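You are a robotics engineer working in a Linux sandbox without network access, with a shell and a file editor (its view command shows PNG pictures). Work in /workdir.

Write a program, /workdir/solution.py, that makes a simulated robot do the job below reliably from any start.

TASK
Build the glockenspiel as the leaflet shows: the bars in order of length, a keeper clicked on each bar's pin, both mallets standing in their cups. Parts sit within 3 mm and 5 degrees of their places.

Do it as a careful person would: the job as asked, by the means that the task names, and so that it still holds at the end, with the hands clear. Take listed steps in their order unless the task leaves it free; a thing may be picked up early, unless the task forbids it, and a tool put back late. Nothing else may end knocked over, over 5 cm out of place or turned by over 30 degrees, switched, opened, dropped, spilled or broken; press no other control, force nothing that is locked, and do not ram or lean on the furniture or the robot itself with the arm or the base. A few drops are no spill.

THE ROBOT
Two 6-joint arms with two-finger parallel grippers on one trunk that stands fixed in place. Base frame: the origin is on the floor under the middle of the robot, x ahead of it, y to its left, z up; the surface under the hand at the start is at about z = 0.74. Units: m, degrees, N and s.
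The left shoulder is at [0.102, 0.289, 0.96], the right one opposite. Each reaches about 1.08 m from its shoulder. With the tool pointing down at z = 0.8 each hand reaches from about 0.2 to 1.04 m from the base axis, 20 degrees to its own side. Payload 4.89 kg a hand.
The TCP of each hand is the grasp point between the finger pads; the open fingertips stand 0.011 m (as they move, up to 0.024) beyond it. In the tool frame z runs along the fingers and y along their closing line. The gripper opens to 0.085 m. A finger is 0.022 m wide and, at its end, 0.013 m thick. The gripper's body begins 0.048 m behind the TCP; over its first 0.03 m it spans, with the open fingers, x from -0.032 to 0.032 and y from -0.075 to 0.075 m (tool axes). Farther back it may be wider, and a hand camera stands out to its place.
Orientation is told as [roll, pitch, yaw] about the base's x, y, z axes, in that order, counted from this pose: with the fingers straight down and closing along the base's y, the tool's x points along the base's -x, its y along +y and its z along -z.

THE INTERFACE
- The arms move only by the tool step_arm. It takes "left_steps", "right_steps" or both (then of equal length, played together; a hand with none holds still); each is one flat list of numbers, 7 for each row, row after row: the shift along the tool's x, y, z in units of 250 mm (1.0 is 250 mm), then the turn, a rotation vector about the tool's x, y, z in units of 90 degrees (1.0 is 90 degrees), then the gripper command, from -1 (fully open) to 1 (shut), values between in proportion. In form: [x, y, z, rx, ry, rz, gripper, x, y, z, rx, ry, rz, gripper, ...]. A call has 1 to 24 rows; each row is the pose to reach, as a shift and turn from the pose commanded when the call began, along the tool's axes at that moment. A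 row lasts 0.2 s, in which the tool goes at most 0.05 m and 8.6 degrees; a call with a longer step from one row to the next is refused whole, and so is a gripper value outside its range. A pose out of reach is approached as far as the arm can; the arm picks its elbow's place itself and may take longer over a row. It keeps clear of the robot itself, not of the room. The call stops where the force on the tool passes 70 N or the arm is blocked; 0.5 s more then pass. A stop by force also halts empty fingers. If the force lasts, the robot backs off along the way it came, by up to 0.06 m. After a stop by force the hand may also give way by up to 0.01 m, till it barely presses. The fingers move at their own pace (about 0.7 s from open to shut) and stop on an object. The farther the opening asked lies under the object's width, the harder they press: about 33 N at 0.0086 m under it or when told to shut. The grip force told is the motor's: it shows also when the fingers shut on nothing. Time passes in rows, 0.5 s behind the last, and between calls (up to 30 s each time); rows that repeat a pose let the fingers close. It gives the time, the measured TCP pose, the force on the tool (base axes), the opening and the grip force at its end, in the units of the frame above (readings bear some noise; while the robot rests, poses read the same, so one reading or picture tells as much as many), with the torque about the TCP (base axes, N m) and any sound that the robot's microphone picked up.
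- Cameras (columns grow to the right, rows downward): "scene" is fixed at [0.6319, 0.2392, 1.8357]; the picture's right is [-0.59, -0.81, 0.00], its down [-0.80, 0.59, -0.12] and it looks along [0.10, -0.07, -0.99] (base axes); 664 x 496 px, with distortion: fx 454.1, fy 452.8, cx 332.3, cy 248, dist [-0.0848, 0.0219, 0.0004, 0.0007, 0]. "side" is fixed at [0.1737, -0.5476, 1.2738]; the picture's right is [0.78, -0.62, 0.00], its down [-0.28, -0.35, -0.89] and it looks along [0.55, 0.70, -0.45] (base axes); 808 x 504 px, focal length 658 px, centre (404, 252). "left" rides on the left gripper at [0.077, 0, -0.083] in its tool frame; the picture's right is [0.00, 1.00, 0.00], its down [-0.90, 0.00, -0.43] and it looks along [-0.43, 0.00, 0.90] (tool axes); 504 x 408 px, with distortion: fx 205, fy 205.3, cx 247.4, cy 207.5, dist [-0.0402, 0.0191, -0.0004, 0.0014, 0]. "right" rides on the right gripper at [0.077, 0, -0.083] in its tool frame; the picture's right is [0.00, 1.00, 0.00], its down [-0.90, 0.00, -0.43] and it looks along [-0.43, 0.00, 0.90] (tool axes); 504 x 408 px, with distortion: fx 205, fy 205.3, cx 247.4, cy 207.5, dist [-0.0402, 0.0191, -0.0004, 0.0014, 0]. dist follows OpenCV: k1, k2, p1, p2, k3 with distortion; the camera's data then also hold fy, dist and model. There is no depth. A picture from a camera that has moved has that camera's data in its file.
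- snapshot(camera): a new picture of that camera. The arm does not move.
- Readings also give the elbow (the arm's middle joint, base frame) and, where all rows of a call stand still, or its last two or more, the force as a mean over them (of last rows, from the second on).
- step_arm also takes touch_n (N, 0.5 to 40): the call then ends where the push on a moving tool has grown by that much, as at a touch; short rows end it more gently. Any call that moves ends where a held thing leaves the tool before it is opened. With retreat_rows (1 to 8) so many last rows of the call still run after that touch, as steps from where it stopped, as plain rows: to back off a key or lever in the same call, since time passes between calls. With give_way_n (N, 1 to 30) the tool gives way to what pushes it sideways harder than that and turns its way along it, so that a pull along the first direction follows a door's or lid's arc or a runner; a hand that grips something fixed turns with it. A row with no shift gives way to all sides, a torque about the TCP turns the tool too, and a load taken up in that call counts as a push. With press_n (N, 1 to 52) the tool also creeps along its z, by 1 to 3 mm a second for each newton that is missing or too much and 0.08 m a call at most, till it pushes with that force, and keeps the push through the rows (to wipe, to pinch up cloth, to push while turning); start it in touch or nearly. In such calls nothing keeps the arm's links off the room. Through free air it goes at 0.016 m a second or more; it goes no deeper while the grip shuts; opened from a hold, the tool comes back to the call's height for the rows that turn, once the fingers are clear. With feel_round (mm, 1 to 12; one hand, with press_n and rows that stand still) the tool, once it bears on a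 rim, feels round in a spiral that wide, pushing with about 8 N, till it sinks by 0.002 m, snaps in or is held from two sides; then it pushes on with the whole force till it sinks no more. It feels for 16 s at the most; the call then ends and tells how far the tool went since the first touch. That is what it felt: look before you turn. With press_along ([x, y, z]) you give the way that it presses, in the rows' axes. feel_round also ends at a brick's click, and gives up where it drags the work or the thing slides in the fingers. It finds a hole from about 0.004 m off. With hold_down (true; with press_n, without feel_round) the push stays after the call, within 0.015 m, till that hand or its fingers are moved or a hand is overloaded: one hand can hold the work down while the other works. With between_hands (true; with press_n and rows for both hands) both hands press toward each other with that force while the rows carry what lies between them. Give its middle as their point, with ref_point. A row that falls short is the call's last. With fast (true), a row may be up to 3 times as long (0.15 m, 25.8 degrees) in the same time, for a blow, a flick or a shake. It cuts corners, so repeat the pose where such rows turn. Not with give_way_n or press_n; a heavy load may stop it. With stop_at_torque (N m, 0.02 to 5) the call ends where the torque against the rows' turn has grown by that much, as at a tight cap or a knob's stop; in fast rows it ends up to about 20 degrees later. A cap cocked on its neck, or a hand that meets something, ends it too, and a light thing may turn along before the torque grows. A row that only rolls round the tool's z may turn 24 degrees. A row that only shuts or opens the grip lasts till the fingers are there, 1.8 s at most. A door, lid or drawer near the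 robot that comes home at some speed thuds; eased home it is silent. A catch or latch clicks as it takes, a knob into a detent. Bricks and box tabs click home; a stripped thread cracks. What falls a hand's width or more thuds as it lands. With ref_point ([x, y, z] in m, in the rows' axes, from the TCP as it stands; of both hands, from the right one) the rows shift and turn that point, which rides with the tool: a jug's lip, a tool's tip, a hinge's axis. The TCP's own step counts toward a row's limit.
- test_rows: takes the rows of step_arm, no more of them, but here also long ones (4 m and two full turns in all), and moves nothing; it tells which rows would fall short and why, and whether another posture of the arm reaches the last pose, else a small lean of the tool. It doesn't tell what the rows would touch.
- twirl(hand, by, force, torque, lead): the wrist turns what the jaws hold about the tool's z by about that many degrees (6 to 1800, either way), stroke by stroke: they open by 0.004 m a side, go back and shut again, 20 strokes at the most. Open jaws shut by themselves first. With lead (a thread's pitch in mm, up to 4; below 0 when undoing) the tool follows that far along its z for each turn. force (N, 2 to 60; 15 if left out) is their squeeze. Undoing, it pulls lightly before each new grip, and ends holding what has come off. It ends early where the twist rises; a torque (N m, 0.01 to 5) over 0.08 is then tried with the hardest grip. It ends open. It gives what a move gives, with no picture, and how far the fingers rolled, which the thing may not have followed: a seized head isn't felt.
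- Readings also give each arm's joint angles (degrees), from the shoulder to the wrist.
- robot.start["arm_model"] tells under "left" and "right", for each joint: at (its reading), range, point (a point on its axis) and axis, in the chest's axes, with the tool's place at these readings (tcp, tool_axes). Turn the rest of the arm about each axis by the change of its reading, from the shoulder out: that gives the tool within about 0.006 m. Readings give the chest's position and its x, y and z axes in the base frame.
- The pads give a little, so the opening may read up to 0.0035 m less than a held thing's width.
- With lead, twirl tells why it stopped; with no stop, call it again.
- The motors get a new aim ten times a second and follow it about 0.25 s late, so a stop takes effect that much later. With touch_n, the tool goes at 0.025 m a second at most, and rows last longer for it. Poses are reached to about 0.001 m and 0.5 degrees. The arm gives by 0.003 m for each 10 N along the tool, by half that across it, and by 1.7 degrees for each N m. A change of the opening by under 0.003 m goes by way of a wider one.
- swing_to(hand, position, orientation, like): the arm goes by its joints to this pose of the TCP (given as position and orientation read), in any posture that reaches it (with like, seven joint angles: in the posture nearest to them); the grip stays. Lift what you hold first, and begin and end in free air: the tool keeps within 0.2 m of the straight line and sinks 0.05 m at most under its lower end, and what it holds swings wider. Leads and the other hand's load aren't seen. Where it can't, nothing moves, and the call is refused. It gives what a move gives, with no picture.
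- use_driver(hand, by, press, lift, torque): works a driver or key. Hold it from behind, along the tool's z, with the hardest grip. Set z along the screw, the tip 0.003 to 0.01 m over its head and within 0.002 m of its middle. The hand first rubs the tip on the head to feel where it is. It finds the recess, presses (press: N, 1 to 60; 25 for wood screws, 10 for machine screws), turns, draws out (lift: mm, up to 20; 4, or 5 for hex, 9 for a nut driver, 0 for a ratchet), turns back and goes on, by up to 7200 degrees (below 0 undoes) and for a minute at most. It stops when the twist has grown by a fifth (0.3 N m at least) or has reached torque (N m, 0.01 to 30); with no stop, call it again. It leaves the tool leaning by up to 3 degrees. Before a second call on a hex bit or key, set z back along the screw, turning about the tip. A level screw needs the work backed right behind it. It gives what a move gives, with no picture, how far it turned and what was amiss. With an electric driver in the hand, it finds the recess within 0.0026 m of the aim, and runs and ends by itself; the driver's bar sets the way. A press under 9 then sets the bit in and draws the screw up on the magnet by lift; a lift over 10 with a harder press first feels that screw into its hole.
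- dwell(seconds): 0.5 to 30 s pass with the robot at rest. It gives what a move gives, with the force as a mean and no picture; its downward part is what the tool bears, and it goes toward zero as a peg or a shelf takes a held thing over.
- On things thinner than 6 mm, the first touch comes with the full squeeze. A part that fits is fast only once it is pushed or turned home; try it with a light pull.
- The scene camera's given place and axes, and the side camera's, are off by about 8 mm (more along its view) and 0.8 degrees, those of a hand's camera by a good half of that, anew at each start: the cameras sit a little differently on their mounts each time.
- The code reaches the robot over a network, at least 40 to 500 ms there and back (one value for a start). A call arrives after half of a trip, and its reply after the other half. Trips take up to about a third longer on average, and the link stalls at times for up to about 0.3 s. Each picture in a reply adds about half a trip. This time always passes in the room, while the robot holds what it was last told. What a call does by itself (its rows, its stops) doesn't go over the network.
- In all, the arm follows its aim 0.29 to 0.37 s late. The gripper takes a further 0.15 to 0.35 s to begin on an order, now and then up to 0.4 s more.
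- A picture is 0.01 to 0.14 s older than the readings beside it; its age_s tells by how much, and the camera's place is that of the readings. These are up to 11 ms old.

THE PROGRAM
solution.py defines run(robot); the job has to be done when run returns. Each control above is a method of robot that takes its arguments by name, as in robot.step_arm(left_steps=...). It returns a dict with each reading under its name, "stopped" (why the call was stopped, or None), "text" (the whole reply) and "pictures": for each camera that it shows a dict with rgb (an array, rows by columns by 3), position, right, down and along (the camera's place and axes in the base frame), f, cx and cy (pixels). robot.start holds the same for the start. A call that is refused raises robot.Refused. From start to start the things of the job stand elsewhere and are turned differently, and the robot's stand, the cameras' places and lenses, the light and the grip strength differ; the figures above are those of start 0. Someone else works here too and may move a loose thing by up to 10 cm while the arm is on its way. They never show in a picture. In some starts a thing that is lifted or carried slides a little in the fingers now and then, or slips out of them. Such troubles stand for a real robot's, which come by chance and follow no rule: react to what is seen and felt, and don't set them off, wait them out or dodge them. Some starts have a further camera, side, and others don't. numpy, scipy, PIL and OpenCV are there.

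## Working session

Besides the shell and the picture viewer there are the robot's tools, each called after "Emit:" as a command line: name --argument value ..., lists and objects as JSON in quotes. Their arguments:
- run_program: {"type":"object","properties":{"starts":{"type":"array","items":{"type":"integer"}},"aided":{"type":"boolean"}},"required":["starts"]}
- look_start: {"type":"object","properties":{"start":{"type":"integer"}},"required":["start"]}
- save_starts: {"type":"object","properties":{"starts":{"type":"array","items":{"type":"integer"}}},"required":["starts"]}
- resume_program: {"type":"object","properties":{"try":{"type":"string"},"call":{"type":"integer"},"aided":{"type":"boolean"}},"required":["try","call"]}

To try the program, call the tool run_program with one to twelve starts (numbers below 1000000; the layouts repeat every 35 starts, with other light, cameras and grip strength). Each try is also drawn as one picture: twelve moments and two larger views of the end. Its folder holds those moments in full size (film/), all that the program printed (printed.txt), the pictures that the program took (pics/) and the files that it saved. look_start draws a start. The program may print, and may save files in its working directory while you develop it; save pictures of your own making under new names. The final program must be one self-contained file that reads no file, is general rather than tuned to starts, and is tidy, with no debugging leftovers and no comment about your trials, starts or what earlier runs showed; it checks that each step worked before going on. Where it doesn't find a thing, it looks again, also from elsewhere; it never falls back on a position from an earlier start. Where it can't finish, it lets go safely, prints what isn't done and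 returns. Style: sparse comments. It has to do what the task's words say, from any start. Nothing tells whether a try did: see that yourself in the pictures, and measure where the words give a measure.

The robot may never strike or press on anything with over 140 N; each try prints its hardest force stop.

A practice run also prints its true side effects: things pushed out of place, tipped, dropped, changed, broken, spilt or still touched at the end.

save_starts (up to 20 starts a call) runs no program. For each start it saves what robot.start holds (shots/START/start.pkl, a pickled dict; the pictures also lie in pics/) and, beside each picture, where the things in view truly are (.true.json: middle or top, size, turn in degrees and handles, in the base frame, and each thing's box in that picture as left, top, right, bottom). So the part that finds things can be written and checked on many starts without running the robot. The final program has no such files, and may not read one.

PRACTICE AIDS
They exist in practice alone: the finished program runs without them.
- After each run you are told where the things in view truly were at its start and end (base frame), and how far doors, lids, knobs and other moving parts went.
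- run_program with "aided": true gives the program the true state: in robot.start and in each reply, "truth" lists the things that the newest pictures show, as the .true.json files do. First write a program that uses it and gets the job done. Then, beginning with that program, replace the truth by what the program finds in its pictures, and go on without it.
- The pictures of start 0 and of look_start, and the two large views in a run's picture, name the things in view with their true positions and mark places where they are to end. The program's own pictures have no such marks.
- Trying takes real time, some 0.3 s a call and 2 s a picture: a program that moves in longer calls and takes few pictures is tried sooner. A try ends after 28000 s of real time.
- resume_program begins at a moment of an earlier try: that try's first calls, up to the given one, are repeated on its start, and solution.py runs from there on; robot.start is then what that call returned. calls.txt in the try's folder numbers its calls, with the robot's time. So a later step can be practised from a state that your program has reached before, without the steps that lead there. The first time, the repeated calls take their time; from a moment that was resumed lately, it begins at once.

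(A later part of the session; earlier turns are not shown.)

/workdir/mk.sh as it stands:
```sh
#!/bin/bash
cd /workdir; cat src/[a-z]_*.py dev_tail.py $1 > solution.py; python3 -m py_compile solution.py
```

```bash
cd /workdir && cat src/i_job.py
```

```text
# ---------------------------------------------------------------- the job

def note(*words):
    pass


class Job:
    SWEEP = [(0.68, 0.06, 0, 15), (0.92, 0.08, -10, 5), (0.92, 0.36, 0, 5), (0.68, 0.36, 0, 15)]

    def __init__(self, robot):
        self.room = Room()
        self.hands = [Hand(robot, "right", self.room), Hand(robot, "left", self.room)]
        self.hands[0].other, self.hands[1].other = self.hands[::-1]
        self.planner = Planner(self.room, self.hands)
        self.pinned = [None] * 8

    # ------------------------------------------------------------ looking

    def sweep(self, hand, variant=0):
        """Pictures of the hand's half of the table; each variant looks from other sides."""
        views = []
        for x, y, yaw, pitch in self.SWEEP:
            views += hand.watch([x, 0.06 + hand.side * (y + 0.04), TABLE_Z], 0.31,
                                (hand.side * (yaw + (0, 70, -70, 130)[variant]), pitch))
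        return views

    def calibrate(self, hand, wide):
        bars = [(bar, bar.pose) for bar in self.room.bars if bar.pose]
        for bar in [] if bars else self.room.bars:
            options = [o for view in wide for o in bar.pattern.search([view], TABLE, bar.height)[:1]]
            score, pose = max(options, key=lambda o: o[0])
            bars += [(bar, pose)] * int(score > 0.6)
        if len(bars) < 3:
            raise Trouble("the bars are not to be seen")
        middle = np.median([pose.p for _, pose in bars], axis=0)
        bars = sorted(bars, key=lambda b: dist(b[1].p, middle))
        views = list(wide)
        for angles in ([(-90, 10), (-25, -15), (35, 20), (95, 0)], [(-60, -10), (0, 25), (65, -10)]):
            views += hand.watch(middle, 0.21, *angles)
            if hand.calibrate(views, [b for b in bars if dist(b[1].p, middle) < 0.2]):
                return views
        raise Trouble(f"the {hand.name} camera could not be calibrated")

    def survey(self):
        room, wide, views, region = self.room, [], [], TABLE
        for hand in self.hands:
            own = self.sweep(hand)
            hand.grey = mat_grey(own)
            for view in own:
                view.adjust(hand.mount, hand.grey)
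            views += self.calibrate(hand, own)
            note("calibrated", hand.name, calibrate.info[:3], hand.bias / MM)
            wide += own
            for bar in room.bars:
                if not bar.pose and room.locate(bar, wide, region):
                    middle = np.median([other.pose.p for other in room.bars if other.pose], axis=0)
                    region = Box([-290, -290, 0], [290, 290, 0], Pose(middle))
        if not room.locate(room.frame, wide):
            self.find(room.frame)
        if not room.locate_furniture(wide):
            raise Trouble("the mat is not to be seen")
        for part in room.bars + room.rails + room.mallets:
            if not part.pose or not room.mat.boxes()[0].covers(part.pose.p):
                room.locate(part, wide, room.mat.boxes()[0])
        room.note_racks()
        room.spot_keepers(views)
        for part in room.bars + room.rails + room.mallets:
            if not part.pose:
                self.find(part)
        note("survey", [(t.name, round(getattr(t, "value", 0), 2)) for t in room.things() if getattr(t, "value", 2) < 1.4], len(room.keepers))

    def watch(self, target, distance, *angles):
        """Pictures of a place, by the hand that is better placed for it."""
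        def awkward(hand):
            far = dist(target[:2], hand.kin.points[0, :2] + [0, 0.13 * hand.side])
            return (far > 0.8) * far + 0.05 * (dist(hand.aim.p, hand.home.p) < 0.02) - bool(hand.load)
        for hand in sorted(self.hands, key=awkward):
            views = hand.watch(target, distance, *angles)
            if views:
                return views
        raise Trouble("no camera gets to see the place")

    def look_round(self, point, distance):
        return self.watch(self.room.surface(point), distance, (-75, -8), (0, 32), (75, -8))

    def find(self, part):
        """Looks for a part round its last place, then on the whole table."""
        room, loose = self.room, isinstance(part, Stick)
        last = part.pose and part.pose(part.middle if loose else [0, 0, 0])
        for search in range(last is None, 3):
            part.pose = None
            if search:
                views, region = [view for hand in self.hands for view in self.sweep(hand, search - 1)], TABLE
            else:
                views, region = self.look_round(last, 0.21 if loose else 0.3), Box([-210] * 3, [210] * 3, Pose(last))
            if not room.locate(part, views, region, loose):
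                continue
            if loose and (search or dist(part.pose(part.middle)[:2], last[:2]) > 0.05):
                views = self.watch(part.pose(part.middle), 0.2, (-75, -8), (0, 32), (75, -8))
            if room.settle(part, views) if loose else room.refit(part, self.look_round(part.pose.p, 0.25)):
                part.astray = False
                note("found", part.name, search, part.pose, part.fit.share, getattr(part, "marks", ""))
                return
        part.pose = None
        raise Trouble(f"the {part.name} is not to be seen")

    def check_frame(self, views, hiding=()):
        """Keeps the frame and what sits on it up to date; False if it has moved."""
        room, whole = self.room, Shape()
        group = [part for part in [*room.bars, room.frame, *room.rails] if part.fitted or part is room.frame]
        places = {part: room.frame.pose.inv() @ part.pose for part in room.things() if part.fitted or part in group}
        for part in group:
            whole.include(part.shape, places[part])
        before = room.frame.pose
        fit = Fit(whole, before, views, freedom(1.5, 1.5, rz=0.4), hiding=room.hiding(room.frame, *group) + list(hiding))
        pose = fit.pose
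        note("frame", fit.share, fit.count, fit.change[:2] / MM)
        try:
            if fit.share < 0.45 and fit.count > 20:
                pose = before
                for part in set(places) - {group[0]}:
                    part.pose = None
                self.find(group[0])
                pose = group[0].pose @ places[group[0]].inv()
        finally:
            for part, place in places.items():
                part.pose = flat(*pose.p[:2], MAT_Z, pose.yaw) @ place
        for rail in room.rails:
            if rail.fitted:
                room.refit(rail, views, freedom(0.5, 0.7, rz=0.2), hiding, (2.5, 1.5))
        return same(before, room.frame.pose, 2 * MM, 1.0)

    # ------------------------------------------------------------ moving parts

    def fetch(self, part, plan):
        hand, grip, planned = plan.hand, plan.grip, part.pose
        hand.opening, hand.plan = grip.opening, plan
        hand.travel(withdrawn(planned @ grip.tool, 0.03))
        if not self.room.refit(part, [hand.look()], freedom(3, 3) if isinstance(part, Keeper) else LYING):
            part.astray = True
            raise Trouble(f"the {part.name} is not where it was")
        note("pre", part.name, part.fit.share, planned.inv() @ part.pose)
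        if not same(planned, part.pose, 3 * MM, 3):
            part.astray = True
            raise Trouble(f"the {part.name} has moved")
        pick = part.pose @ grip.tool
        hand.move(withdrawn(pick, 0.015), speed=0.06)
        if hand.lower(pick, 5, 0.02) > 2.5 * MM:
            hand.move(withdrawn(pick, 0.03), speed=0.06)
            part.astray = True
            raise Trouble(f"the fingers met something at the {part.name}")
        hand.take(part, grip)
        note("took", hand.width, grip.tool.inv() @ hand.hold.inv())
        hand.move(withdrawn(hand.aim, 0.014), speed=0.05)

    def hover(self, hand, seat, height):
        """Carries the load to a height over its seat, and sees how it lies in the fingers by then."""
        part = hand.load
        for _ in range(4):
            hand.travel((seat() @ hand.hold.inv()).raised(height))
            view, before = hand.look(), hand.hold
            if isinstance(part, Stick):
                held = hand.pose @ hand.hold
                fits = [Fit(part.shape, held, [view], spread, reaches, pivot=hand.pose) for spread, reaches in
                        ((freedom(1, 0.4, 0.3, 0.1, 0.2, 0.4), (3, 2, 1.5)), (freedom(5, 0.5, 4, 0.2, 4, 0.5), (9, 6, 3, 2, 1.5)))]
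                slid = fits[1].closeness > fits[0].closeness + 0.14 and not same(fits[0].pose, fits[1].pose, 2 * MM, 1.5)
                fit = fits[slid]
                note("held", slid, [(f.share, f.closeness, f.count, f.change[:3] / MM, np.degrees(f.change[3:])) for f in fits])
                if fit.share > 0.45:
                    hand.hold = hand.pose.inv() @ fit.pose
            if self.check_frame([view], part.boxes(hand.pose @ hand.hold)) and same(before, hand.hold, 2.5 * MM, 2):
                return seat() @ hand.hold.inv()
        raise Trouble(f"the {part.name} does not come to rest over its place")

    def insert(self, hand, place, above, depth, radius=4):
        """Threads the load on from `above` its place down to `depth` over it."""
        hand.steady(place.raised(above))
        note("steady", (hand.pose.p - place.p) / MM)
        left = hand.lower(place.raised(depth - 1 * MM), 4)
        note("lowered", left, hand.force)
        if left > 3.5 * MM:
            hand.feel(9, radius)
            left = hand.pose.p[2] - place.p[2] - depth + MM
            note("felt", left, (hand.pose.p - place.p) / MM, hand.stopped)
        if left > 3.5 * MM:
            hand.move(hand.aim.at_height(place.p[2] + above + 3 * MM), speed=0.04)
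            raise Trouble(f"the {hand.load.name} does not go on")

    def set_down(self, plan):
        hand, (first, *rest), part = plan.hand, plan.way, plan.hand.load
        hand.travel(first.raised(0.013))
        hand.lower(first, 3, 0.02)
        note("set down", (hand.pose.p - first.p) / MM, hand.force)
        if rest:
            hand.move(*rest, speed=0.025, touch_n=15)
            note("pivoted", (hand.pose.p - rest[-1].p) / MM, hand.force, hand.width)
        hand.release(plan.opening)
        part.astray = True
        if isinstance(part, Stick):
            part.pose = plan.site.raised(0.005) @ Pose(-part.middle)

    def put_away(self, hand):
        """Lays what the hand holds on the mat."""
        part = hand.load
        ways = keeper_ways if isinstance(part, Keeper) else stick_ways
        plan = self.planner.plan(part, [hand.plan.grip], self.planner.free_sites(part, hand.pose.p), ways, 0.01)
        if plan:
            self.set_down(plan)
        else:
            hand.lower(hand.aim.at_height(TABLE_Z + 0.02), 3, 0.025)
            hand.release(hand.held_width + 0.01)
            part.astray = True

    def lay_out(self, part, clear_way=True):
        """Gets a stick out of a narrow place, or nearer to lying face up."""
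        room, planner = self.room, self.planner
        grips, roll = list(loose_grips(part)), abs(part.roll())
        if part in room.bars and roll > 160:
            grips += flip_grips(part)
        if part in room.rails and 60 < roll < 125:
            grips += pin_grips(part)
        middle = part.pose(part.middle)
        sites = planner.free_sites(part, middle)
        plan = planner.plan(part, grips, sites, stick_ways, 0.012)
        if plan:
            note("lay out", part.name, plan.hand.name, planner.cost, part.pose @ plan.grip.tool, plan.way[0], len(plan.way))
            self.fetch(part, plan)
            return self.set_down(plan)
        for other in room.bars + room.rails + room.mallets if clear_way else ():
            if (other is not part and other.pose and not other.fitted and other.boxes()[0].distance(middle) < 0.07
                    and planner.plan(part, grips, sites, stick_ways, 0.012, ignore=other)):
                self.lay_out(other, False)
                return self.find(other)
        shove = planner.shove(part)
        part.astray = True
        if not shove:
            raise Trouble(f"no hand gets at the {part.name}")
        hand, start, stop = shove
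        note("shove", start, stop)
        hand.opening = 0.0
        hand.travel(start.raised(0.02))
        if hand.lower(start, 4, 0.02) < 3 * MM:
            hand.move(stop, speed=0.025, touch_n=6)
            part.pose = part.pose.shifted(hand.pose.p - start.p)
        hand.move(hand.aim.shifted(4 * MM * unit(start.p - stop.p)), hand.aim.raised(0.03), speed=0.06)

    def grasp(self, part, grips, seats, spread):
        """Gets a stick into a hand that can bring it to one of the seats; None if it sits there already."""
        grips = list(grips)
        for hand in self.hands:
            if hand.load is part:
                return hand
        for _ in range(6):
            if part.astray or not part.pose:
                self.find(part)
            if part in self.room.rails:
                part.pose = min((part.pose, turned(part.pose, 180)), key=seats[0][1].turn_to)
            plan = part.pose.tilt < 32 and self.planner.plan(part, grips, seats, spread=spread, limit=60)
            if plan:
                note("plan", part.name, plan.hand.name, self.planner.cost, plan.grip.tool)
                self.fetch(part, plan)
                return plan.hand
            self.lay_out(part)
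        raise Trouble(f"no hand gets the {part.name} to its place")

    def confirm(self, part, seat, views):
        """Checks that a part sits in its place."""
        part.pose = seat
        hiding = self.room.hiding(part, self.room.frame)
        fit = Fit(part.shape, seat, views, freedom(3, 3, 2, 1.5, 1.5, 3), hiding=hiding)
        note("confirm", part.name, fit.share, fit.count, fit.change[:3] / MM, np.degrees(fit.change[3:]))
        part.fitted = fit.share > 0.55 and same(seat, fit.pose.raised(-0.3 * fit.change[2]), 2.8 * MM, 3.5)
        if not part.fitted:
            part.astray = True
            raise Trouble(f"the {part.name} does not sit in its place")
        self.room.refit(part, views, freedom(2, 2, rz=1), reaches=(3, 2, 1.5))

    def landed(self, part, seat):
        """Looks for a part that went astray; True if it sits in its place."""
        if part.astray and not any(hand.load for hand in self.hands):
            self.find(part)
            if part in self.room.rails:
                part.pose = min((part.pose, turned(part.pose, 180)), key=seat.turn_to)
            part.fitted = same(part.pose, seat, 2.5 * MM, 3.5)
        if part.fitted:
            part.pose = flat(*part.pose.p[:2], seat.p[2], part.pose.yaw)
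        return part.fitted

    # ------------------------------------------------------------ the leaflet's steps

    def mount_rail(self, i):
        room = self.room
        rail, seat = room.rails[i], lambda: room.frame.pose @ RAIL_SEATS[i]
        if self.landed(rail, seat()):
            return
        hand = self.grasp(rail, rail_grips(), [(0, seat())], 6 * MM)
        self.insert(hand, self.hover(hand, seat, 0.018), 0.0115, 0)
        hand.release(0.022)
        views = hand.watch(seat().p, 0.2, (0, 5))
        self.check_frame(views, rail.boxes())
        self.confirm(rail, seat(), views)

    def pin(self, i, rail=0):
        """Where the pin of a bar stands on the red rail's underside, or the same place on the green rail."""
        return self.room.rails[rail].pose(AHEAD * PINS["red"][i] * MM)

    def bar_seat(self, i):
        return flat(*self.pin(i), bearing(self.pin(i) - self.pin(i, 1))) @ Pose(np.array([-BAR_HOLE[i], 0, BAR_TOP]) * MM)

    def lay_bar(self, i):
        bar, seat = self.room.bars[i], lambda: self.bar_seat(i)
        if self.landed(bar, seat()):
            return
        hand = self.grasp(bar, bar_grips(), [(0, seat().raised(0.012))], 6 * MM)
        place = self.hover(hand, seat, 0.022)
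        # The fingers are too thick for the gaps, so they stop above the other bars.
        drop = seat().p[2] + 2.4 * MM - Solids(finger_boxes(hand.width)).lowest(place)
        self.insert(hand, place, 0.017, min(drop, 0.0125))
        hand.release(0.033)
        self.confirm(bar, seat(), [hand.look()])

    def next_keeper(self):
        """A loose keeper, freshly looked at; one that was just handled comes first."""
        room = self.room
        for search in range(4):
            while loose := [k for k in room.keepers if not k.fitted and k.tries < 9]:
                keeper = min(loose, key=lambda k: dist(k.pose.p, [0.78, 0.15, MAT_Z]) + 2 * (k.tries // 5) - k.astray)
                keeper.tries += 1
                room.keepers.remove(keeper)
                keeper.pose = keeper.pose.at_height(room.surface(keeper.pose.p)[2] + 6 * MM) if keeper.astray else keeper.pose
                room.keepers.append(keeper)
                astray, spot = keeper.astray, keeper.pose.p
                views = self.watch(spot, 0.135, (-50, -10), (50, -10))
                found = room.examine(keeper, views)
                note("keeper", found, keeper.pose, [(round(o[0], 2), o[1], round(o[2].pose.yaw)) for o in keeper.options[:4]], keeper.options[0][2].share)
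                if not found:
                    room.keepers.remove(keeper)
                known = list(room.keepers)
                room.spot_keepers(views, anywhere=astray and not found)
                if found:
                    return keeper
                if astray and not set(room.keepers) - set(known):
                    room.spot_keepers(self.look_round(spot, 0.27), anywhere=True)
                for other in set(room.keepers) - set(known):
                    other.astray = astray
            room.spot_keepers([view for hand in self.hands for view in self.sweep(hand, search)], anywhere=search > 0)
        raise Trouble("no loose keeper is to be seen")

    def grasp_keeper(self, seats):
        """Gets a keeper into a hand, closed end up; one that lies otherwise is set up on the mat first."""
        def square(keeper, grip):
            return [(0, [flat(0, 0, 0, -bearing(np.cross(grip.tool.R[:, 1], UP))) @ grip.tool])]
        for hand in self.hands:
            if hand.load:
                return hand
        for _ in range(6):
            keeper = self.next_keeper()
            grips = list(keeper_grips(keeper))
            plan = keeper.tilt == 0 and self.planner.plan(keeper, grips, seats, square, limit=45)
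            if plan:
                note("plan keeper", plan.hand.name, self.planner.cost, keeper.pose @ plan.grip.tool, plan.way[0])
                self.fetch(keeper, plan)
                return plan.hand
            plan = self.planner.plan(keeper, grips, self.planner.free_sites(keeper, keeper.pose.p), keeper_ways, 0.01)
            if not plan:
                keeper.tries += 4
                raise Trouble("no hand gets at a keeper")
            note("stage", plan.hand.name, self.planner.cost, keeper.pose @ plan.grip.tool, plan.way[0])
            self.fetch(keeper, plan)
            self.set_down(plan)
        raise Trouble("a keeper does not stand up")

    def click_keeper(self, i):
        seat = lambda yaw: flat(*self.pin(i) + UP * KEEPER_SEAT * MM, yaw)
        hand = self.grasp_keeper([(abs(abs(yaw) - 85) / 30, seat(yaw)) for yaw in (90, -90, 60, -60, 30, -30, 0, 120, -120)])
        keeper, plan = hand.load, hand.plan
        yaw = (plan.way[0] @ plan.grip.tool.inv()).yaw
        place = self.hover(hand, lambda: seat(yaw), 0.013)
        hand.steady(place.raised(0.0085))
        note("steady", (hand.pose.p - place.p) / MM)
        hand.lower(place.raised(-0.003), 7, 0.008)
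        note("lowered", (hand.pose.p - place.p) / MM, hand.force)
        if "snap" not in hand.text:
            hand.feel(14, 5)
            note("felt", (hand.pose.p - place.p) / MM, hand.stopped)
        if "snap" not in hand.text and hand.move(hand.aim.at_height(place.p[2] + 0.013), speed=0.006, touch_n=3):
            self.put_away(hand)
            raise Trouble("a keeper did not click")
        hand.release(0.019)
        keeper.rest(0, seat(0))
        keeper.fitted, self.pinned[i] = True, keeper

    def stand_mallet(self, i):
        room = self.room
        mallet = room.mallets[i]
        seat = lambda yaw: room.frame.pose @ Pose(CUPS[i] - UP * 0.028, about(UP, yaw) @ about(LEFT, -90))
        hand = self.grasp(mallet, mallet_grips(), [(abs(yaw) / 10, seat(yaw)) for yaw in (0, 25, -25, 50, -50, 80)], 10 * MM)
        yaw = wrap(bearing(-hand.plan.site.R[:, 2]) - room.frame.pose.yaw)
        self.insert(hand, self.hover(hand, lambda: seat(yaw), 0.036), 0.031, 0)
        hand.release(0.024)
        mallet.pose, mallet.fitted = seat(yaw), True

    def persist(self, step, i):
        """Tries a step till it works. What fails twice in one grip is laid down and taken anew."""
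        held = False
        for _ in range(12):
            try:
                for hand in self.hands:
                    if hand.load and held > 1:
                        self.put_away(hand)
                step(i)
                return True
            except Trouble as trouble:
                print(f"Trying again: {trouble}.")
                held = (held + 1) * any(hand.load for hand in self.hands)
        return False

    def work(self):
        room = self.room
        self.survey()
        for step, parts in ((self.mount_rail, room.rails), (self.lay_bar, room.bars), (self.click_keeper, self.pinned),
                            (self.stand_mallet, room.mallets)):
            for i in range(len(parts)):
                note("state", step.__name__, i)
                if not (parts[i] and parts[i].fitted) and not self.persist(step, i):
                    raise Trouble(f"{step.__name__} {i} is not done")


def run(robot):
    job = Job(robot)
    try:
        job.work()
    except Trouble as trouble:
        print(trouble)
    for hand in job.hands:
        hand.park()
```

```bash
cd /workdir && cat dev_tail.py res.py x1.py dv.py t3.py t4.py ed.py; ls runs
```

```text
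# ---- development only
import pickle, traceback, builtins
np.set_printoptions(suppress=True, precision=2, linewidth=200)
Pose.__repr__ = lambda P: f"<{(P.p*1e3).round(1)} {Rotation.from_matrix(P.R if P.R[2,2]>0 else P.R@DOWNWARD).as_euler('ZYX',degrees=True).round(1)}{'' if P.R[2,2]>0 else 'v'}>"
LOG, LINES, CLOCK, STATES, JOB = [], [], [0, 0], {}, []
def _fmt(w):
    if isinstance(w, (float, np.floating)): return f"{w:.4g}"
    if isinstance(w, (list, tuple)): return "[" + " ".join(map(_fmt, w)) + "]"
    return str(w)
_P = lambda P: P and (P.p.tolist(), P.R.tolist())
def _state(j):
    r = j.room
    return dict(things=[(t.name, _P(t.pose), getattr(t, "tilt", None), bool(t.fitted), bool(t.astray)) for t in r.things()],
        racks=[(b.low.tolist(), b.high.tolist(), _P(b.pose)) for b in r.racks], pinned=[k and r.keepers.index(k) for k in j.pinned],
        hands=[(_P(h.mount), [float(g) for g in h.grey], h.bias.tolist(), float(h.opening)) for h in j.hands])
def note(*words):
    LINES.append(f"c{CLOCK[1]} t{CLOCK[0]:.0f} v{len(LOG)} " + " ".join(map(_fmt, words)))
    if not any(h.load for h in JOB[0].hands): STATES[CLOCK[1]] = _state(JOB[0])
def print(*words):
    note("PRINT", *words)
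    if not str(words[0]).startswith("Trying") or "slipped" not in words[0]: builtins.print(f"c{CLOCK[1]}", *words)
class Spy:
    def __init__(self, robot): self.robot, self.start = robot, robot.start
    def __getattr__(self, name):
        def call(**k):
            r = getattr(self.robot, name)(**k); CLOCK[1] += 1; CLOCK[0] = r.get("t", CLOCK[0]); self.last = r
            if r.get("stopped") and "touch_n" not in k and "press_n" not in k: LINES.append(f"c{CLOCK[1]} STOP " + r["stopped"][:90])
            for l in r["text"].splitlines():
                if l.startswith("heard"): LINES.append(f"c{CLOCK[1]} " + l)
            return r
        return call
_look, _init = Hand.look, Job.__init__
def look(self):
    v = _look(self); r = self.robot.last; p = dict(r["pictures"][self.name])
    p["rgb"] = cv2.imencode(".png", np.asarray(p["rgb"], np.uint8))[1]
    LOG.append(dict(cam=self.name, picture=p, tool=(self.pose.p, self.pose.R, self.width), mount=(self.mount.p, self.mount.R), grey=self.grey, truth=r.get("truth"),
                    room=[(t.name, t.pose and (t.pose.p, t.pose.R), getattr(t, "tilt", None), t.fitted) for t in self.room.things()],
                    hold=self.load and (self.load.name, self.hold.p, self.hold.R), call=CLOCK[1]))
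    return v
def init(self, robot): _init(self, robot); JOB.append(self)
Hand.look, Job.__init__ = look, init
def restore(j, s):
    r = j.room; Q = lambda P: P and Pose(*P)
    r.keepers = [Keeper(t[2], None) for t in s["things"][16:]]
    for t, (_, P, tilt, fitted, astray) in zip(r.things(), s["things"]): t.pose, t.fitted, t.astray = Q(P), fitted, astray
    r.racks = [Box(a, b, Q(P), 1.0) for a, b, P in s["racks"]]
    j.pinned[:] = [None if k is None else r.keepers[k] for k in s["pinned"]]
    for h, (M, grey, bias, opening) in zip(j.hands, s["hands"]):
        h.mount, h.grey, h.bias, h.opening = Q(M), grey, np.array(bias), opening
        h.pose = h.aim = h.pose.shifted(h.bias)
RESUME = None
_run = run
def run(robot):
    spy = Spy(robot)
    if RESUME:
        spy.start = {**RESUME["start"], **robot.start}; CLOCK[1] = RESUME["call"]
        Job.survey = lambda j: restore(j, RESUME["state"])
    try: _run(spy)
    except Exception: builtins.print(traceback.format_exc()[-900:])
    pickle.dump(LOG, open("log.pkl", "wb")); open("notes.txt", "w").write("\n".join(LINES) + "\n")
    start = {k: spy.start[k] for k in ("arm_model", "chest position", "chest axes")}
    pickle.dump((start, STATES), open("states.pkl", "wb"))
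"""res.py run start call [extra.py]: builds solution.py that resumes at that call"""
import sys,pickle,glob,os,json,numpy as np
n,s,c=map(int,sys.argv[1:4]); d=glob.glob(f'runs/{n:03d}_start{s}')[0]
start,S=pickle.load(open(d+'/states.pkl','rb'))
R=json.loads(json.dumps(dict(start=start,state=S[c],call=c),default=lambda a:np.asarray(a).tolist()))
open('my/resume.py','w').write(f"RESUME = {R!r}\n"+(open(sys.argv[4]).read() if len(sys.argv)>4 else ''))
os.system('./mk.sh my/resume.py'); print(d)
def work(self):
    room = self.room
    self.survey()
    note("state")
    for i in range(2): self.persist(self.stand_mallet, i); note("state")
    for h in self.hands[:1]: h.watch(room.frame.pose(CUPS.mean(0)) + UP*0.06, 0.3, (90, -20), (0, -20))
Job.work = work
import pickle,sys,glob,time
for f in sorted(glob.glob('/workdir/src/[a-z]_*.py')): exec(compile(open(f).read(),f,'exec'))
from mont import mont
np.set_printoptions(suppress=True,precision=4,linewidth=170)
def load(run): return pickle.load(open(f'/workdir/runs/{run}/log.pkl','rb'))
def ps(P): return f"{(P.p*1e3).round(1)} yaw {P.yaw:.2f} tilt {P.tilt:.1f}"
def views(L,cam,mount=Pose(),grey=None):
    V=[]
    for o in L:
        if o['cam']!=cam: continue
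        v=View(o['pictures'][cam],mount,tool=Pose(*o['tool'][:2]),fingers=finger_boxes(o['tool'][2])); v.tag=o['tag']; V.append(v)
    g=mat_grey(V[:4]) if grey is None else grey
    for v in V: v.grey=np.float32(g)
    return V
def orth(v,O,ex,ey,nx,ny,res):
    a,b=np.meshgrid((np.arange(nx)-nx//2)*res,(np.arange(ny)-ny//2)*res)
    P=np.array(O)+a[...,None]*np.array(ex)+b[...,None]*np.array(ey)
    uv=v.project(P).astype(np.float32)
    return np.clip(cv2.remap(v.rgb,uv,None,cv2.INTER_CUBIC),0,255).astype(np.uint8)
def draw(v,items,s=3,box=None,hiding=(),gamma=0.8):
    im=cv2.resize(np.clip(255*(v.rgb/255)**gamma,0,255).astype(np.uint8),None,fx=s,fy=s,interpolation=cv2.INTER_CUBIC)
    for shape,pose in items:
        m=Match(v,shape,pose,2,hiding)
        for p,e,w in zip(v.project(pose(m.points)),m.offset,m.weight):
            c=(0,255,0) if abs(e)<0.7 and w>0.3 else (255,0,255)
            cv2.circle(im,tuple(int(round(a)) for a in (p+0.5)*s-0.5),1,c,-1)
    if box is not None: im=im[max(0,int(box[1]*s)):int(box[3]*s),max(0,int(box[0]*s)):int(box[2]*s)]
    return im
S12=[0,1,3,8,10,16,18,27,28,32,33,34]
def cviews(s,cam):
    p,R,g=pickle.load(open('/workdir/my/M12.pkl','rb'))[s,cam]; return views(load(f'011_start{s}'),cam,Pose(p,R),g)
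SLIDE=LYING
Pose.__repr__ = lambda P: f"<{(P.p*1e3).round(1)} {Rotation.from_matrix(P.R if P.R[2,2]>0 else P.R@DOWNWARD).as_euler('ZYX',degrees=True).round(1)}>"
def rpath(n,s=None): return sorted(glob.glob(f'/workdir/runs/{n:03d}_start{"*" if s is None else s}'))[0]
_L={}
def rlog(n,s=None):
    if (n,s) not in _L: _L[n,s]=pickle.load(open(rpath(n,s)+'/log.pkl','rb'))
    return _L[n,s]
def V(n,s,i):
    """i as in the notes: the picture just taken is v{i}"""
    L=rlog(n,s); o=L[i-1]; last=[e for e in L if e['cam']==o['cam']][-1]
    p=dict(o['picture']); p['rgb']=cv2.imdecode(p['rgb'],1)
    v=View(p,Pose(*last['mount']),last['grey'],Pose(*o['tool'][:2]),finger_boxes(o['tool'][2])); v.log=o; return v
def room_at(n,s,i):
    r=Room(); o=rlog(n,s)[i-1]['room']
    for t,(name,P,tilt,fitted) in zip(r.things(),o):
        t.pose=P and Pose(*P); t.fitted=fitted
    for name,P,tilt,fitted in o[16:]:
        k=Keeper(tilt,P and Pose(*P)); k.fitted=fitted; r.keepers.append(k)
    return r
def crop(v,p,half=22,s=5,gamma=0.6,gain=1.0):
    u=v.project(np.array(p,float)); im=cv2.getRectSubPix(v.rgb,(2*half,2*half),tuple(map(float,u)))
    return cv2.resize(np.uint8(np.clip(255*(gain*im/255)**gamma,0,255)),None,fx=s,fy=s,interpolation=cv2.INTER_CUBIC)
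def img(v,gamma=0.85): return np.uint8(np.clip(255*(v.rgb/255)**gamma,0,255))
class Fake:
    """ideal kinematic robot without pictures"""
    def __init__(s,start=0):
        s.start=pickle.load(open(f'/workdir/shots/{start}/start.pkl','rb')); s.r=dict(s.start); s.rows=[]; s.t=0
    def step_arm(s,**k):
        for h in s.job.hands:
            st=k.get(h.name+'_steps')
            if not st: continue
            st=np.reshape(st,(-1,7)); P=[h.aim@Pose(r[:3]*0.25,rot(r[3:6]*np.pi/2)) for r in st]
            for a,b in zip([h.aim]+P,P): assert dist(a.p,b.p)<0.05 and a.turn_to(b)<8.6,(a,b)
            s.rows+=P; s.t+=0.2*len(P)+0.7; p=P[-1]; q=h.kin.solve(p,3); assert q is not None,p
            s.r.update({h.name+'_position':p.p-h.bias,h.name+'_orientation':Rotation.from_matrix(p.R@DOWNWARD).as_euler('xyz',degrees=True),h.name+'_joint angles':np.insert(q,2,0),
                h.name+'_gripper_width':max(h.opening,h.plan.grip.width if h.plan else 0),'stopped':None,'text':'snap'})
        return s.r
def fakejob(room,start=0):
    f=Fake(start); j=Job(f); f.job=j; j.room.__dict__.update(room.__dict__)
    for h in j.hands: h.look=lambda: None; h.move(h.home)
    j.room.refit=lambda part,*a,**k: setattr(part,'fit',type('F',(),dict(share=1))) or True
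    return j,f
def note(*w): print('  ',*[round(x,3) if isinstance(x,float) else x for x in w])
def old_room(n,s,i):
    r=room_at(n,s,17)
    if n<17:
        r.note_racks(); racks=r.racks; r=room_at(n,s,i); r.racks=racks
        for rail in r.rails: rail.pose=turned(rail.pose,90)
    return r
from dv import *
def show(f,h,n0):
    print('    rows',len(f.rows)-n0,[int(p.p[2]*1e3) for p in f.rows[n0:]])
r=old_room(16,16,17); j,f=fakejob(r); r=j.room
j.check_frame=lambda *a:True
def hover(hand,seat,height):
    n=len(f.rows); t=time.time(); hand.travel((seat() @ hand.hold.inv()).raised(height)); show(f,hand,n); print('    cpu',round(time.time()-t,2)); return seat() @ hand.hold.inv()
j.hover=hover

b=r.bars[0]; b.pose=b.rolled(b.pose,180)
t=time.time(); n=len(f.rows); j.lay_out(b); print(time.time()-t); show(f,0,n); print(j.hands[0].plan.way,j.hands[1].plan and j.hands[1].plan.way)
b=r.rails[0]; b.pose=b.rolled(b.pose,90).raised(0.0017)
t=time.time(); n=len(f.rows); j.lay_out(b); print(time.time()-t); show(f,0,n)
b=r.bars[1]; b.pose=b.rolled(b.pose,70).raised(0.011)
t=time.time(); n=len(f.rows); j.lay_out(b); print(time.time()-t); show(f,0,n)
r=old_room(16,32,29); j,f=fakejob(r); r=j.room; b=r.bars[0]; b.pose=b.rolled(flat(0.6578,-0.0226,0.758),180)
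j.find=lambda p: print('find',p.name)
t=time.time(); n=len(f.rows); j.lay_out(b); print(time.time()-t); print(j.planner.shove(b))
from dv import *
r=old_room(16,16,17); j,f=fakejob(r); r=j.room; P=j.planner
b=r.rails[0]; b.pose=b.rolled(b.pose,90).raised(0.0017)
print(b.pose,b.roll(),Solids(b.boxes()).lowest(Pose()))
print([(round(c,1),s) for c,s in P.free_sites(b,b.pose.p)])
th=r.solids(b)
for g in pin_grips(b):
    p=b.pose@g.tool; body=Solids(hand_boxes(g.width,g.opening))
    print(g.cost,p,body.lowest(p),Solids(hand_boxes(g.width)).gap(g.tool,Solids(b.bulk[:2])),P.penalty(j.hands[1],body,p,th),[(round(c,1),w[0]) for c,w in stick_ways(b,g)])
def sub(f,a,b):
    f='/workdir/src/'+[x for x in __import__('os').listdir('/workdir/src') if x.startswith(f)][0]
    s=open(f).read(); assert s.count(a)==1,(f,s.count(a),a); open(f,'w').write(s.replace(a,b))
def cut(f,a,b,new):
    """replace from a up to (not including) b"""
    f='/workdir/src/'+[x for x in __import__('os').listdir('/workdir/src') if x.startswith(f)][0]
    s=open(f).read(); assert s.count(a)==1,(f,s.count(a),a); i=s.index(a); j=s.index(b,i+1) if b else len(s); open(f,'w').write(s[:i]+new+s[j:])
002_start1
004_start0
005_start17
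006_start17
007_start17
008_start17
009_start17
010_start17
011_start0
011_start1
011_start10
011_start16
011_start18
011_start27
011_start28
011_start3
011_start32
011_start33
011_start34
011_start8
012_start17
013_start17
014_start17
015_start17
016_start1
016_start16
016_start27
016_start32
016_start34
016_start8
017_start16
```

```bash
cd /workdir && sed -i 's/; print(j.hands\[0\].plan.way,j.hands\[1\].plan and j.hands\[1\].plan.way)//' t3.py && timeout 500 python3 t3.py; ./mk.sh x1.py
```

```text
   lay out red bar left 20.364 <[ 594.6 -179.7  785.7] [179.9  52.    0. ]> <[882.2 309.6 890.3] [ 90. -53.   0.]> 7
   pre red bar 1 <[0. 0. 0.] [0. 0. 0.]>
   took 0.026 <[-0. -0.  0.] [-0.  0.  0.]>
   set down [0. 0. 0.] [ 0.   0.2 -0.5]
   pivoted [-0.  0.  0.] [ 0.   0.2 -0.5] 0.026
3.0548763275146484
    rows 155 [1023, 1016, 1009, 1002, 995, 988, 981, 974, 967, 960, 953, 946, 939, 932, 925, 918, 911, 904, 897, 890, 883, 876, 869, 862, 856, 856, 855, 856, 856, 848, 848, 848, 848, 827, 818, 815, 808, 800, 796, 793, 789, 785, 785, 792, 799, 800, 808, 816, 816, 816, 816, 824, 824, 832, 832, 832, 832, 832, 840, 840, 840, 848, 848, 860, 872, 872, 872, 880, 880, 880, 888, 888, 888, 896, 895, 896, 904, 904, 904, 904, 912, 912, 912, 912, 911, 912, 911, 912, 911, 920, 928, 928, 928, 928, 928, 928, 928, 928, 928, 928, 928, 920, 920, 920, 911, 912, 912, 906, 903, 903, 900, 896, 893, 890, 889, 887, 886, 885, 884, 883, 882, 880, 878, 876, 874, 872, 870, 868, 864, 861, 858, 855, 852, 848, 845, 841, 837, 833, 829, 825, 821, 816, 812, 808, 803, 799, 794, 790, 785, 781, 781, 793, 801, 805, 806]
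   lay out red rail left 12.974 <[797.8 157.8 779. ] [-179.9    0.     0. ]> <[769.7 127.6 788.3] [-180.   55.    0.]> 1
   pre red rail 1 <[0. 0. 0.] [0. 0. 0.]>
   took 0.004 <[0. 0. 0.] [0. 0. 0.]>
   set down [0. 0. 0.] [ 0.   0.2 -0.5]
0.6123337745666504
    rows 71 [848, 848, 848, 848, 848, 848, 848, 848, 848, 848, 848, 848, 848, 848, 848, 848, 848, 848, 848, 848, 848, 848, 848, 848, 848, 848, 848, 848, 848, 848, 848, 848, 848, 848, 847, 848, 848, 848, 847, 822, 812, 808, 801, 793, 790, 786, 782, 778, 778, 785, 792, 800, 800, 800, 808, 808, 808, 808, 808, 808, 808, 801, 798, 794, 791, 788, 788, 800, 808, 812, 813]
   shove <[756.6 -65.7 798. ] [-90.   0.   0.]> <[676.6 -65.6 798. ] [-90.   0.   0.]>
0.730710506439209
    rows 83 [848, 847, 847, 848, 848, 856, 855, 856, 855, 857, 864, 871, 878, 885, 891, 898, 905, 912, 919, 926, 933, 940, 947, 954, 960, 967, 974, 981, 988, 995, 1002, 1009, 1016, 1023, 1027, 1029, 1030, 1015, 1000, 985, 970, 955, 940, 925, 910, 895, 880, 865, 850, 848, 848, 848, 828, 820, 818, 814, 811, 808, 804, 801, 798, 798, 798, 798, 798, 798, 798, 798, 798, 798, 798, 798, 798, 798, 798, 798, 798, 798, 808, 818, 824, 827, 828]
   shove <[554.8 -22.6 778. ] [90.  0.  0.]> <[669.8 -22.6 778. ] [90.  0.  0.]>
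2.1130549907684326
(<dv.Hand object at 0x7f1dfe2b7250>, <[875.8 -22.6 778. ] [-90.   0.   0.]>, <[760.8 -22.6 778. ] [-90.   0.   0.]>)
```

Emit:
run_program --starts '[16]' --aided true

```text
start 16: the program ran to its end; ended at 226 s after 83 calls; force stops 0; side effects: none; picture: runs/018_start16/film.png
truly, at the start (base frame, m): glockenspiel frame middle [0.668, 0.192, 0.772], turned -88.0 degrees; red felt rail middle [0.78, 0.175, 0.767], turned -90.0 degrees; green felt rail middle [0.833, 0.175, 0.762], turned -90.0 degrees; red note bar middle [0.66, -0.179, 0.764], turned -90.0 degrees; orange note bar middle [0.66, -0.065, 0.764], turned -90.0 degrees; yellow note bar middle [0.66, -0.236, 0.764], turned -90.0 degrees; green note bar middle [0.66, -0.122, 0.764], turned -90.0 degrees; teal note bar middle [0.838, -0.122, 0.764], turned -90.0 degrees; blue note bar middle [0.838, -0.236, 0.764], turned -90.0 degrees; purple note bar middle [0.838, -0.065, 0.764], turned -90.0 degrees; white note bar middle [0.838, -0.179, 0.764], turned -90.0 degrees; mallet middle [0.741, -0.297, 0.767], turned -90.0 degrees; mallet middle [0.741, -0.347, 0.767], turned -90.0 degrees; bar keeper middle [0.875, 0.118, 0.758], turned 175.0 degrees; bar keeper middle [0.78, 0.355, 0.758], turned 140.0 degrees; bar keeper middle [0.927, 0.35, 0.746], turned -89.0 degrees
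truly, at the end (base frame, m): glockenspiel frame middle [0.675, 0.187, 0.772], turned -91.0 degrees; red felt rail middle [0.78, 0.175, 0.767], turned -90.0 degrees; green felt rail middle [0.833, 0.175, 0.762], turned -90.0 degrees; red note bar middle [0.66, -0.179, 0.764], turned -90.0 degrees; orange note bar middle [0.66, -0.065, 0.764], turned -90.0 degrees; yellow note bar middle [0.66, -0.236, 0.764], turned -90.0 degrees; green note bar middle [0.66, -0.122, 0.764], turned -90.0 degrees; teal note bar middle [0.838, -0.122, 0.764], turned -90.0 degrees; blue note bar middle [0.838, -0.236, 0.764], turned -90.0 degrees; purple note bar middle [0.838, -0.065, 0.764], turned -90.0 degrees; white note bar middle [0.838, -0.179, 0.764], turned -90.0 degrees; mallet middle [0.702, 0.024, 0.862], turned -91.0 degrees; mallet middle [0.642, 0.025, 0.862], turned -88.0 degrees; bar keeper middle [0.875, 0.118, 0.758], turned 175.0 degrees; bar keeper middle [0.78, 0.355, 0.758], turned 140.0 degrees; bar keeper middle [0.927, 0.35, 0.746], turned -89.0 degrees
```

```bash
cd /workdir && cat runs/018_start16/notes.txt; ls runs/018_start16 runs/018_start16/pics | head -60
```

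```text
c17 t38 v8 calibrated right [53 0.1626 [0. 0. 0. 0. 0. 0.]] [-0.88 -0.32  0.7 ]
c35 t88 v16 calibrated left [40 0.1208 [0. 0. 0. 0. 0. 0.]] [-1.18 -0.29 -0.23]
c35 t88 v16 survey [[basket 1.34]] 8
c35 t88 v16 state
c35 t88 v16 plan mallet right 4.667 <[57.7  0.  12.7] [ 0. 45.  0.]v>
c38 t112 v17 pre mallet 0.9032 <[-0.3  0.2  0. ] [0.1 0.  0. ]>
c41 t117 v17 took 0.0117 <[-0.2  0.   0.1] [0.  0.1 0. ]>
c44 t124 v18 held False [[0.8494 0.4671 33 [-0.23 -0.03  0.01] [ 0.   -0.01 -0.03]] [0.5833 0.4686 33 [-0.6  -0.13 -0.84] [ 0.01  0.97 -0.03]]]
c44 t124 v18 frame 0.2635 203 [0.78 0.77]
c56 t152 v24 found frame 0 <[665.5 210.3 750.3] [2.5 0.  0. ]> 0.6374 
c59 t162 v24 steady [-0.19 -0.27 31.53]
c60 t164 v24 lowered 0.02683 [ 0.8  0.8 -0.8]
c61 t173 v24 felt 0.002426 [ 0.01 -2.37  1.43] stopped in row 2 (right hand): it sank and bears again, or is held from two sides; the commanded pose is now the measured one
c63 t176 v24 state
c63 t176 v24 plan mallet right 0.6667 <[57.7  0.  12.7] [ 0. 45.  0.]v>
c65 t182 v25 pre mallet 0.9032 <[-0.1  0.1  0. ] [0. 0. 0.]>
c68 t187 v25 took 0.0117 <[-0.2  0.  -0.7] [0.  0.1 0. ]>
c72 t195 v26 held False [[0.7568 0.4403 34 [0.16 0.27 0.03] [-0.01  0.    0.11]] [0.5535 0.4705 33 [-0.25  0.43 -1.92] [-0.04  1.66  0.11]]]
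c72 t195 v26 frame 0.7766 222 [ 1.84 -0.33]
c74 t198 v26 steady [-0.12 -0.52 30.46]
c75 t201 v26 lowered 0.01256 [-0.8  0.8  0. ]
c76 t210 v26 felt 0.002365 [-2.02 -3.42  1.36] stopped in row 2 (right hand): it sank and bears again, or is held from two sides; the commanded pose is now the measured one
c78 t213 v26 state
runs/018_start16:
calls.txt
film
film.png
log.pkl
notes.txt
pics
printed.txt
solution.py
states.pkl

runs/018_start16/pics:
000_left.json
000_left.png
000_right.json
000_right.png
000_scene.json
000_scene.png
000_side.json
000_side.png
004_right.json
004_right.png
006_right.json
006_right.png
009_right.json
009_right.png
011_right.json
011_right.png
014_right.json
014_right.png
016_right.json
016_right.png
019_right.json
019_right.png
021_right.json
021_right.png
025_left.json
025_left.png
028_left.json
028_left.png
030_left.json
030_left.png
033_left.json
033_left.png
036_left.json
036_left.png
038_left.json
038_left.png
041_left.json
041_left.png
045_left.json
045_left.png
049_right.json
049_right.png
057_right.json
057_right.png
059_right.json
059_right.png
062_right.json
062_right.png
```

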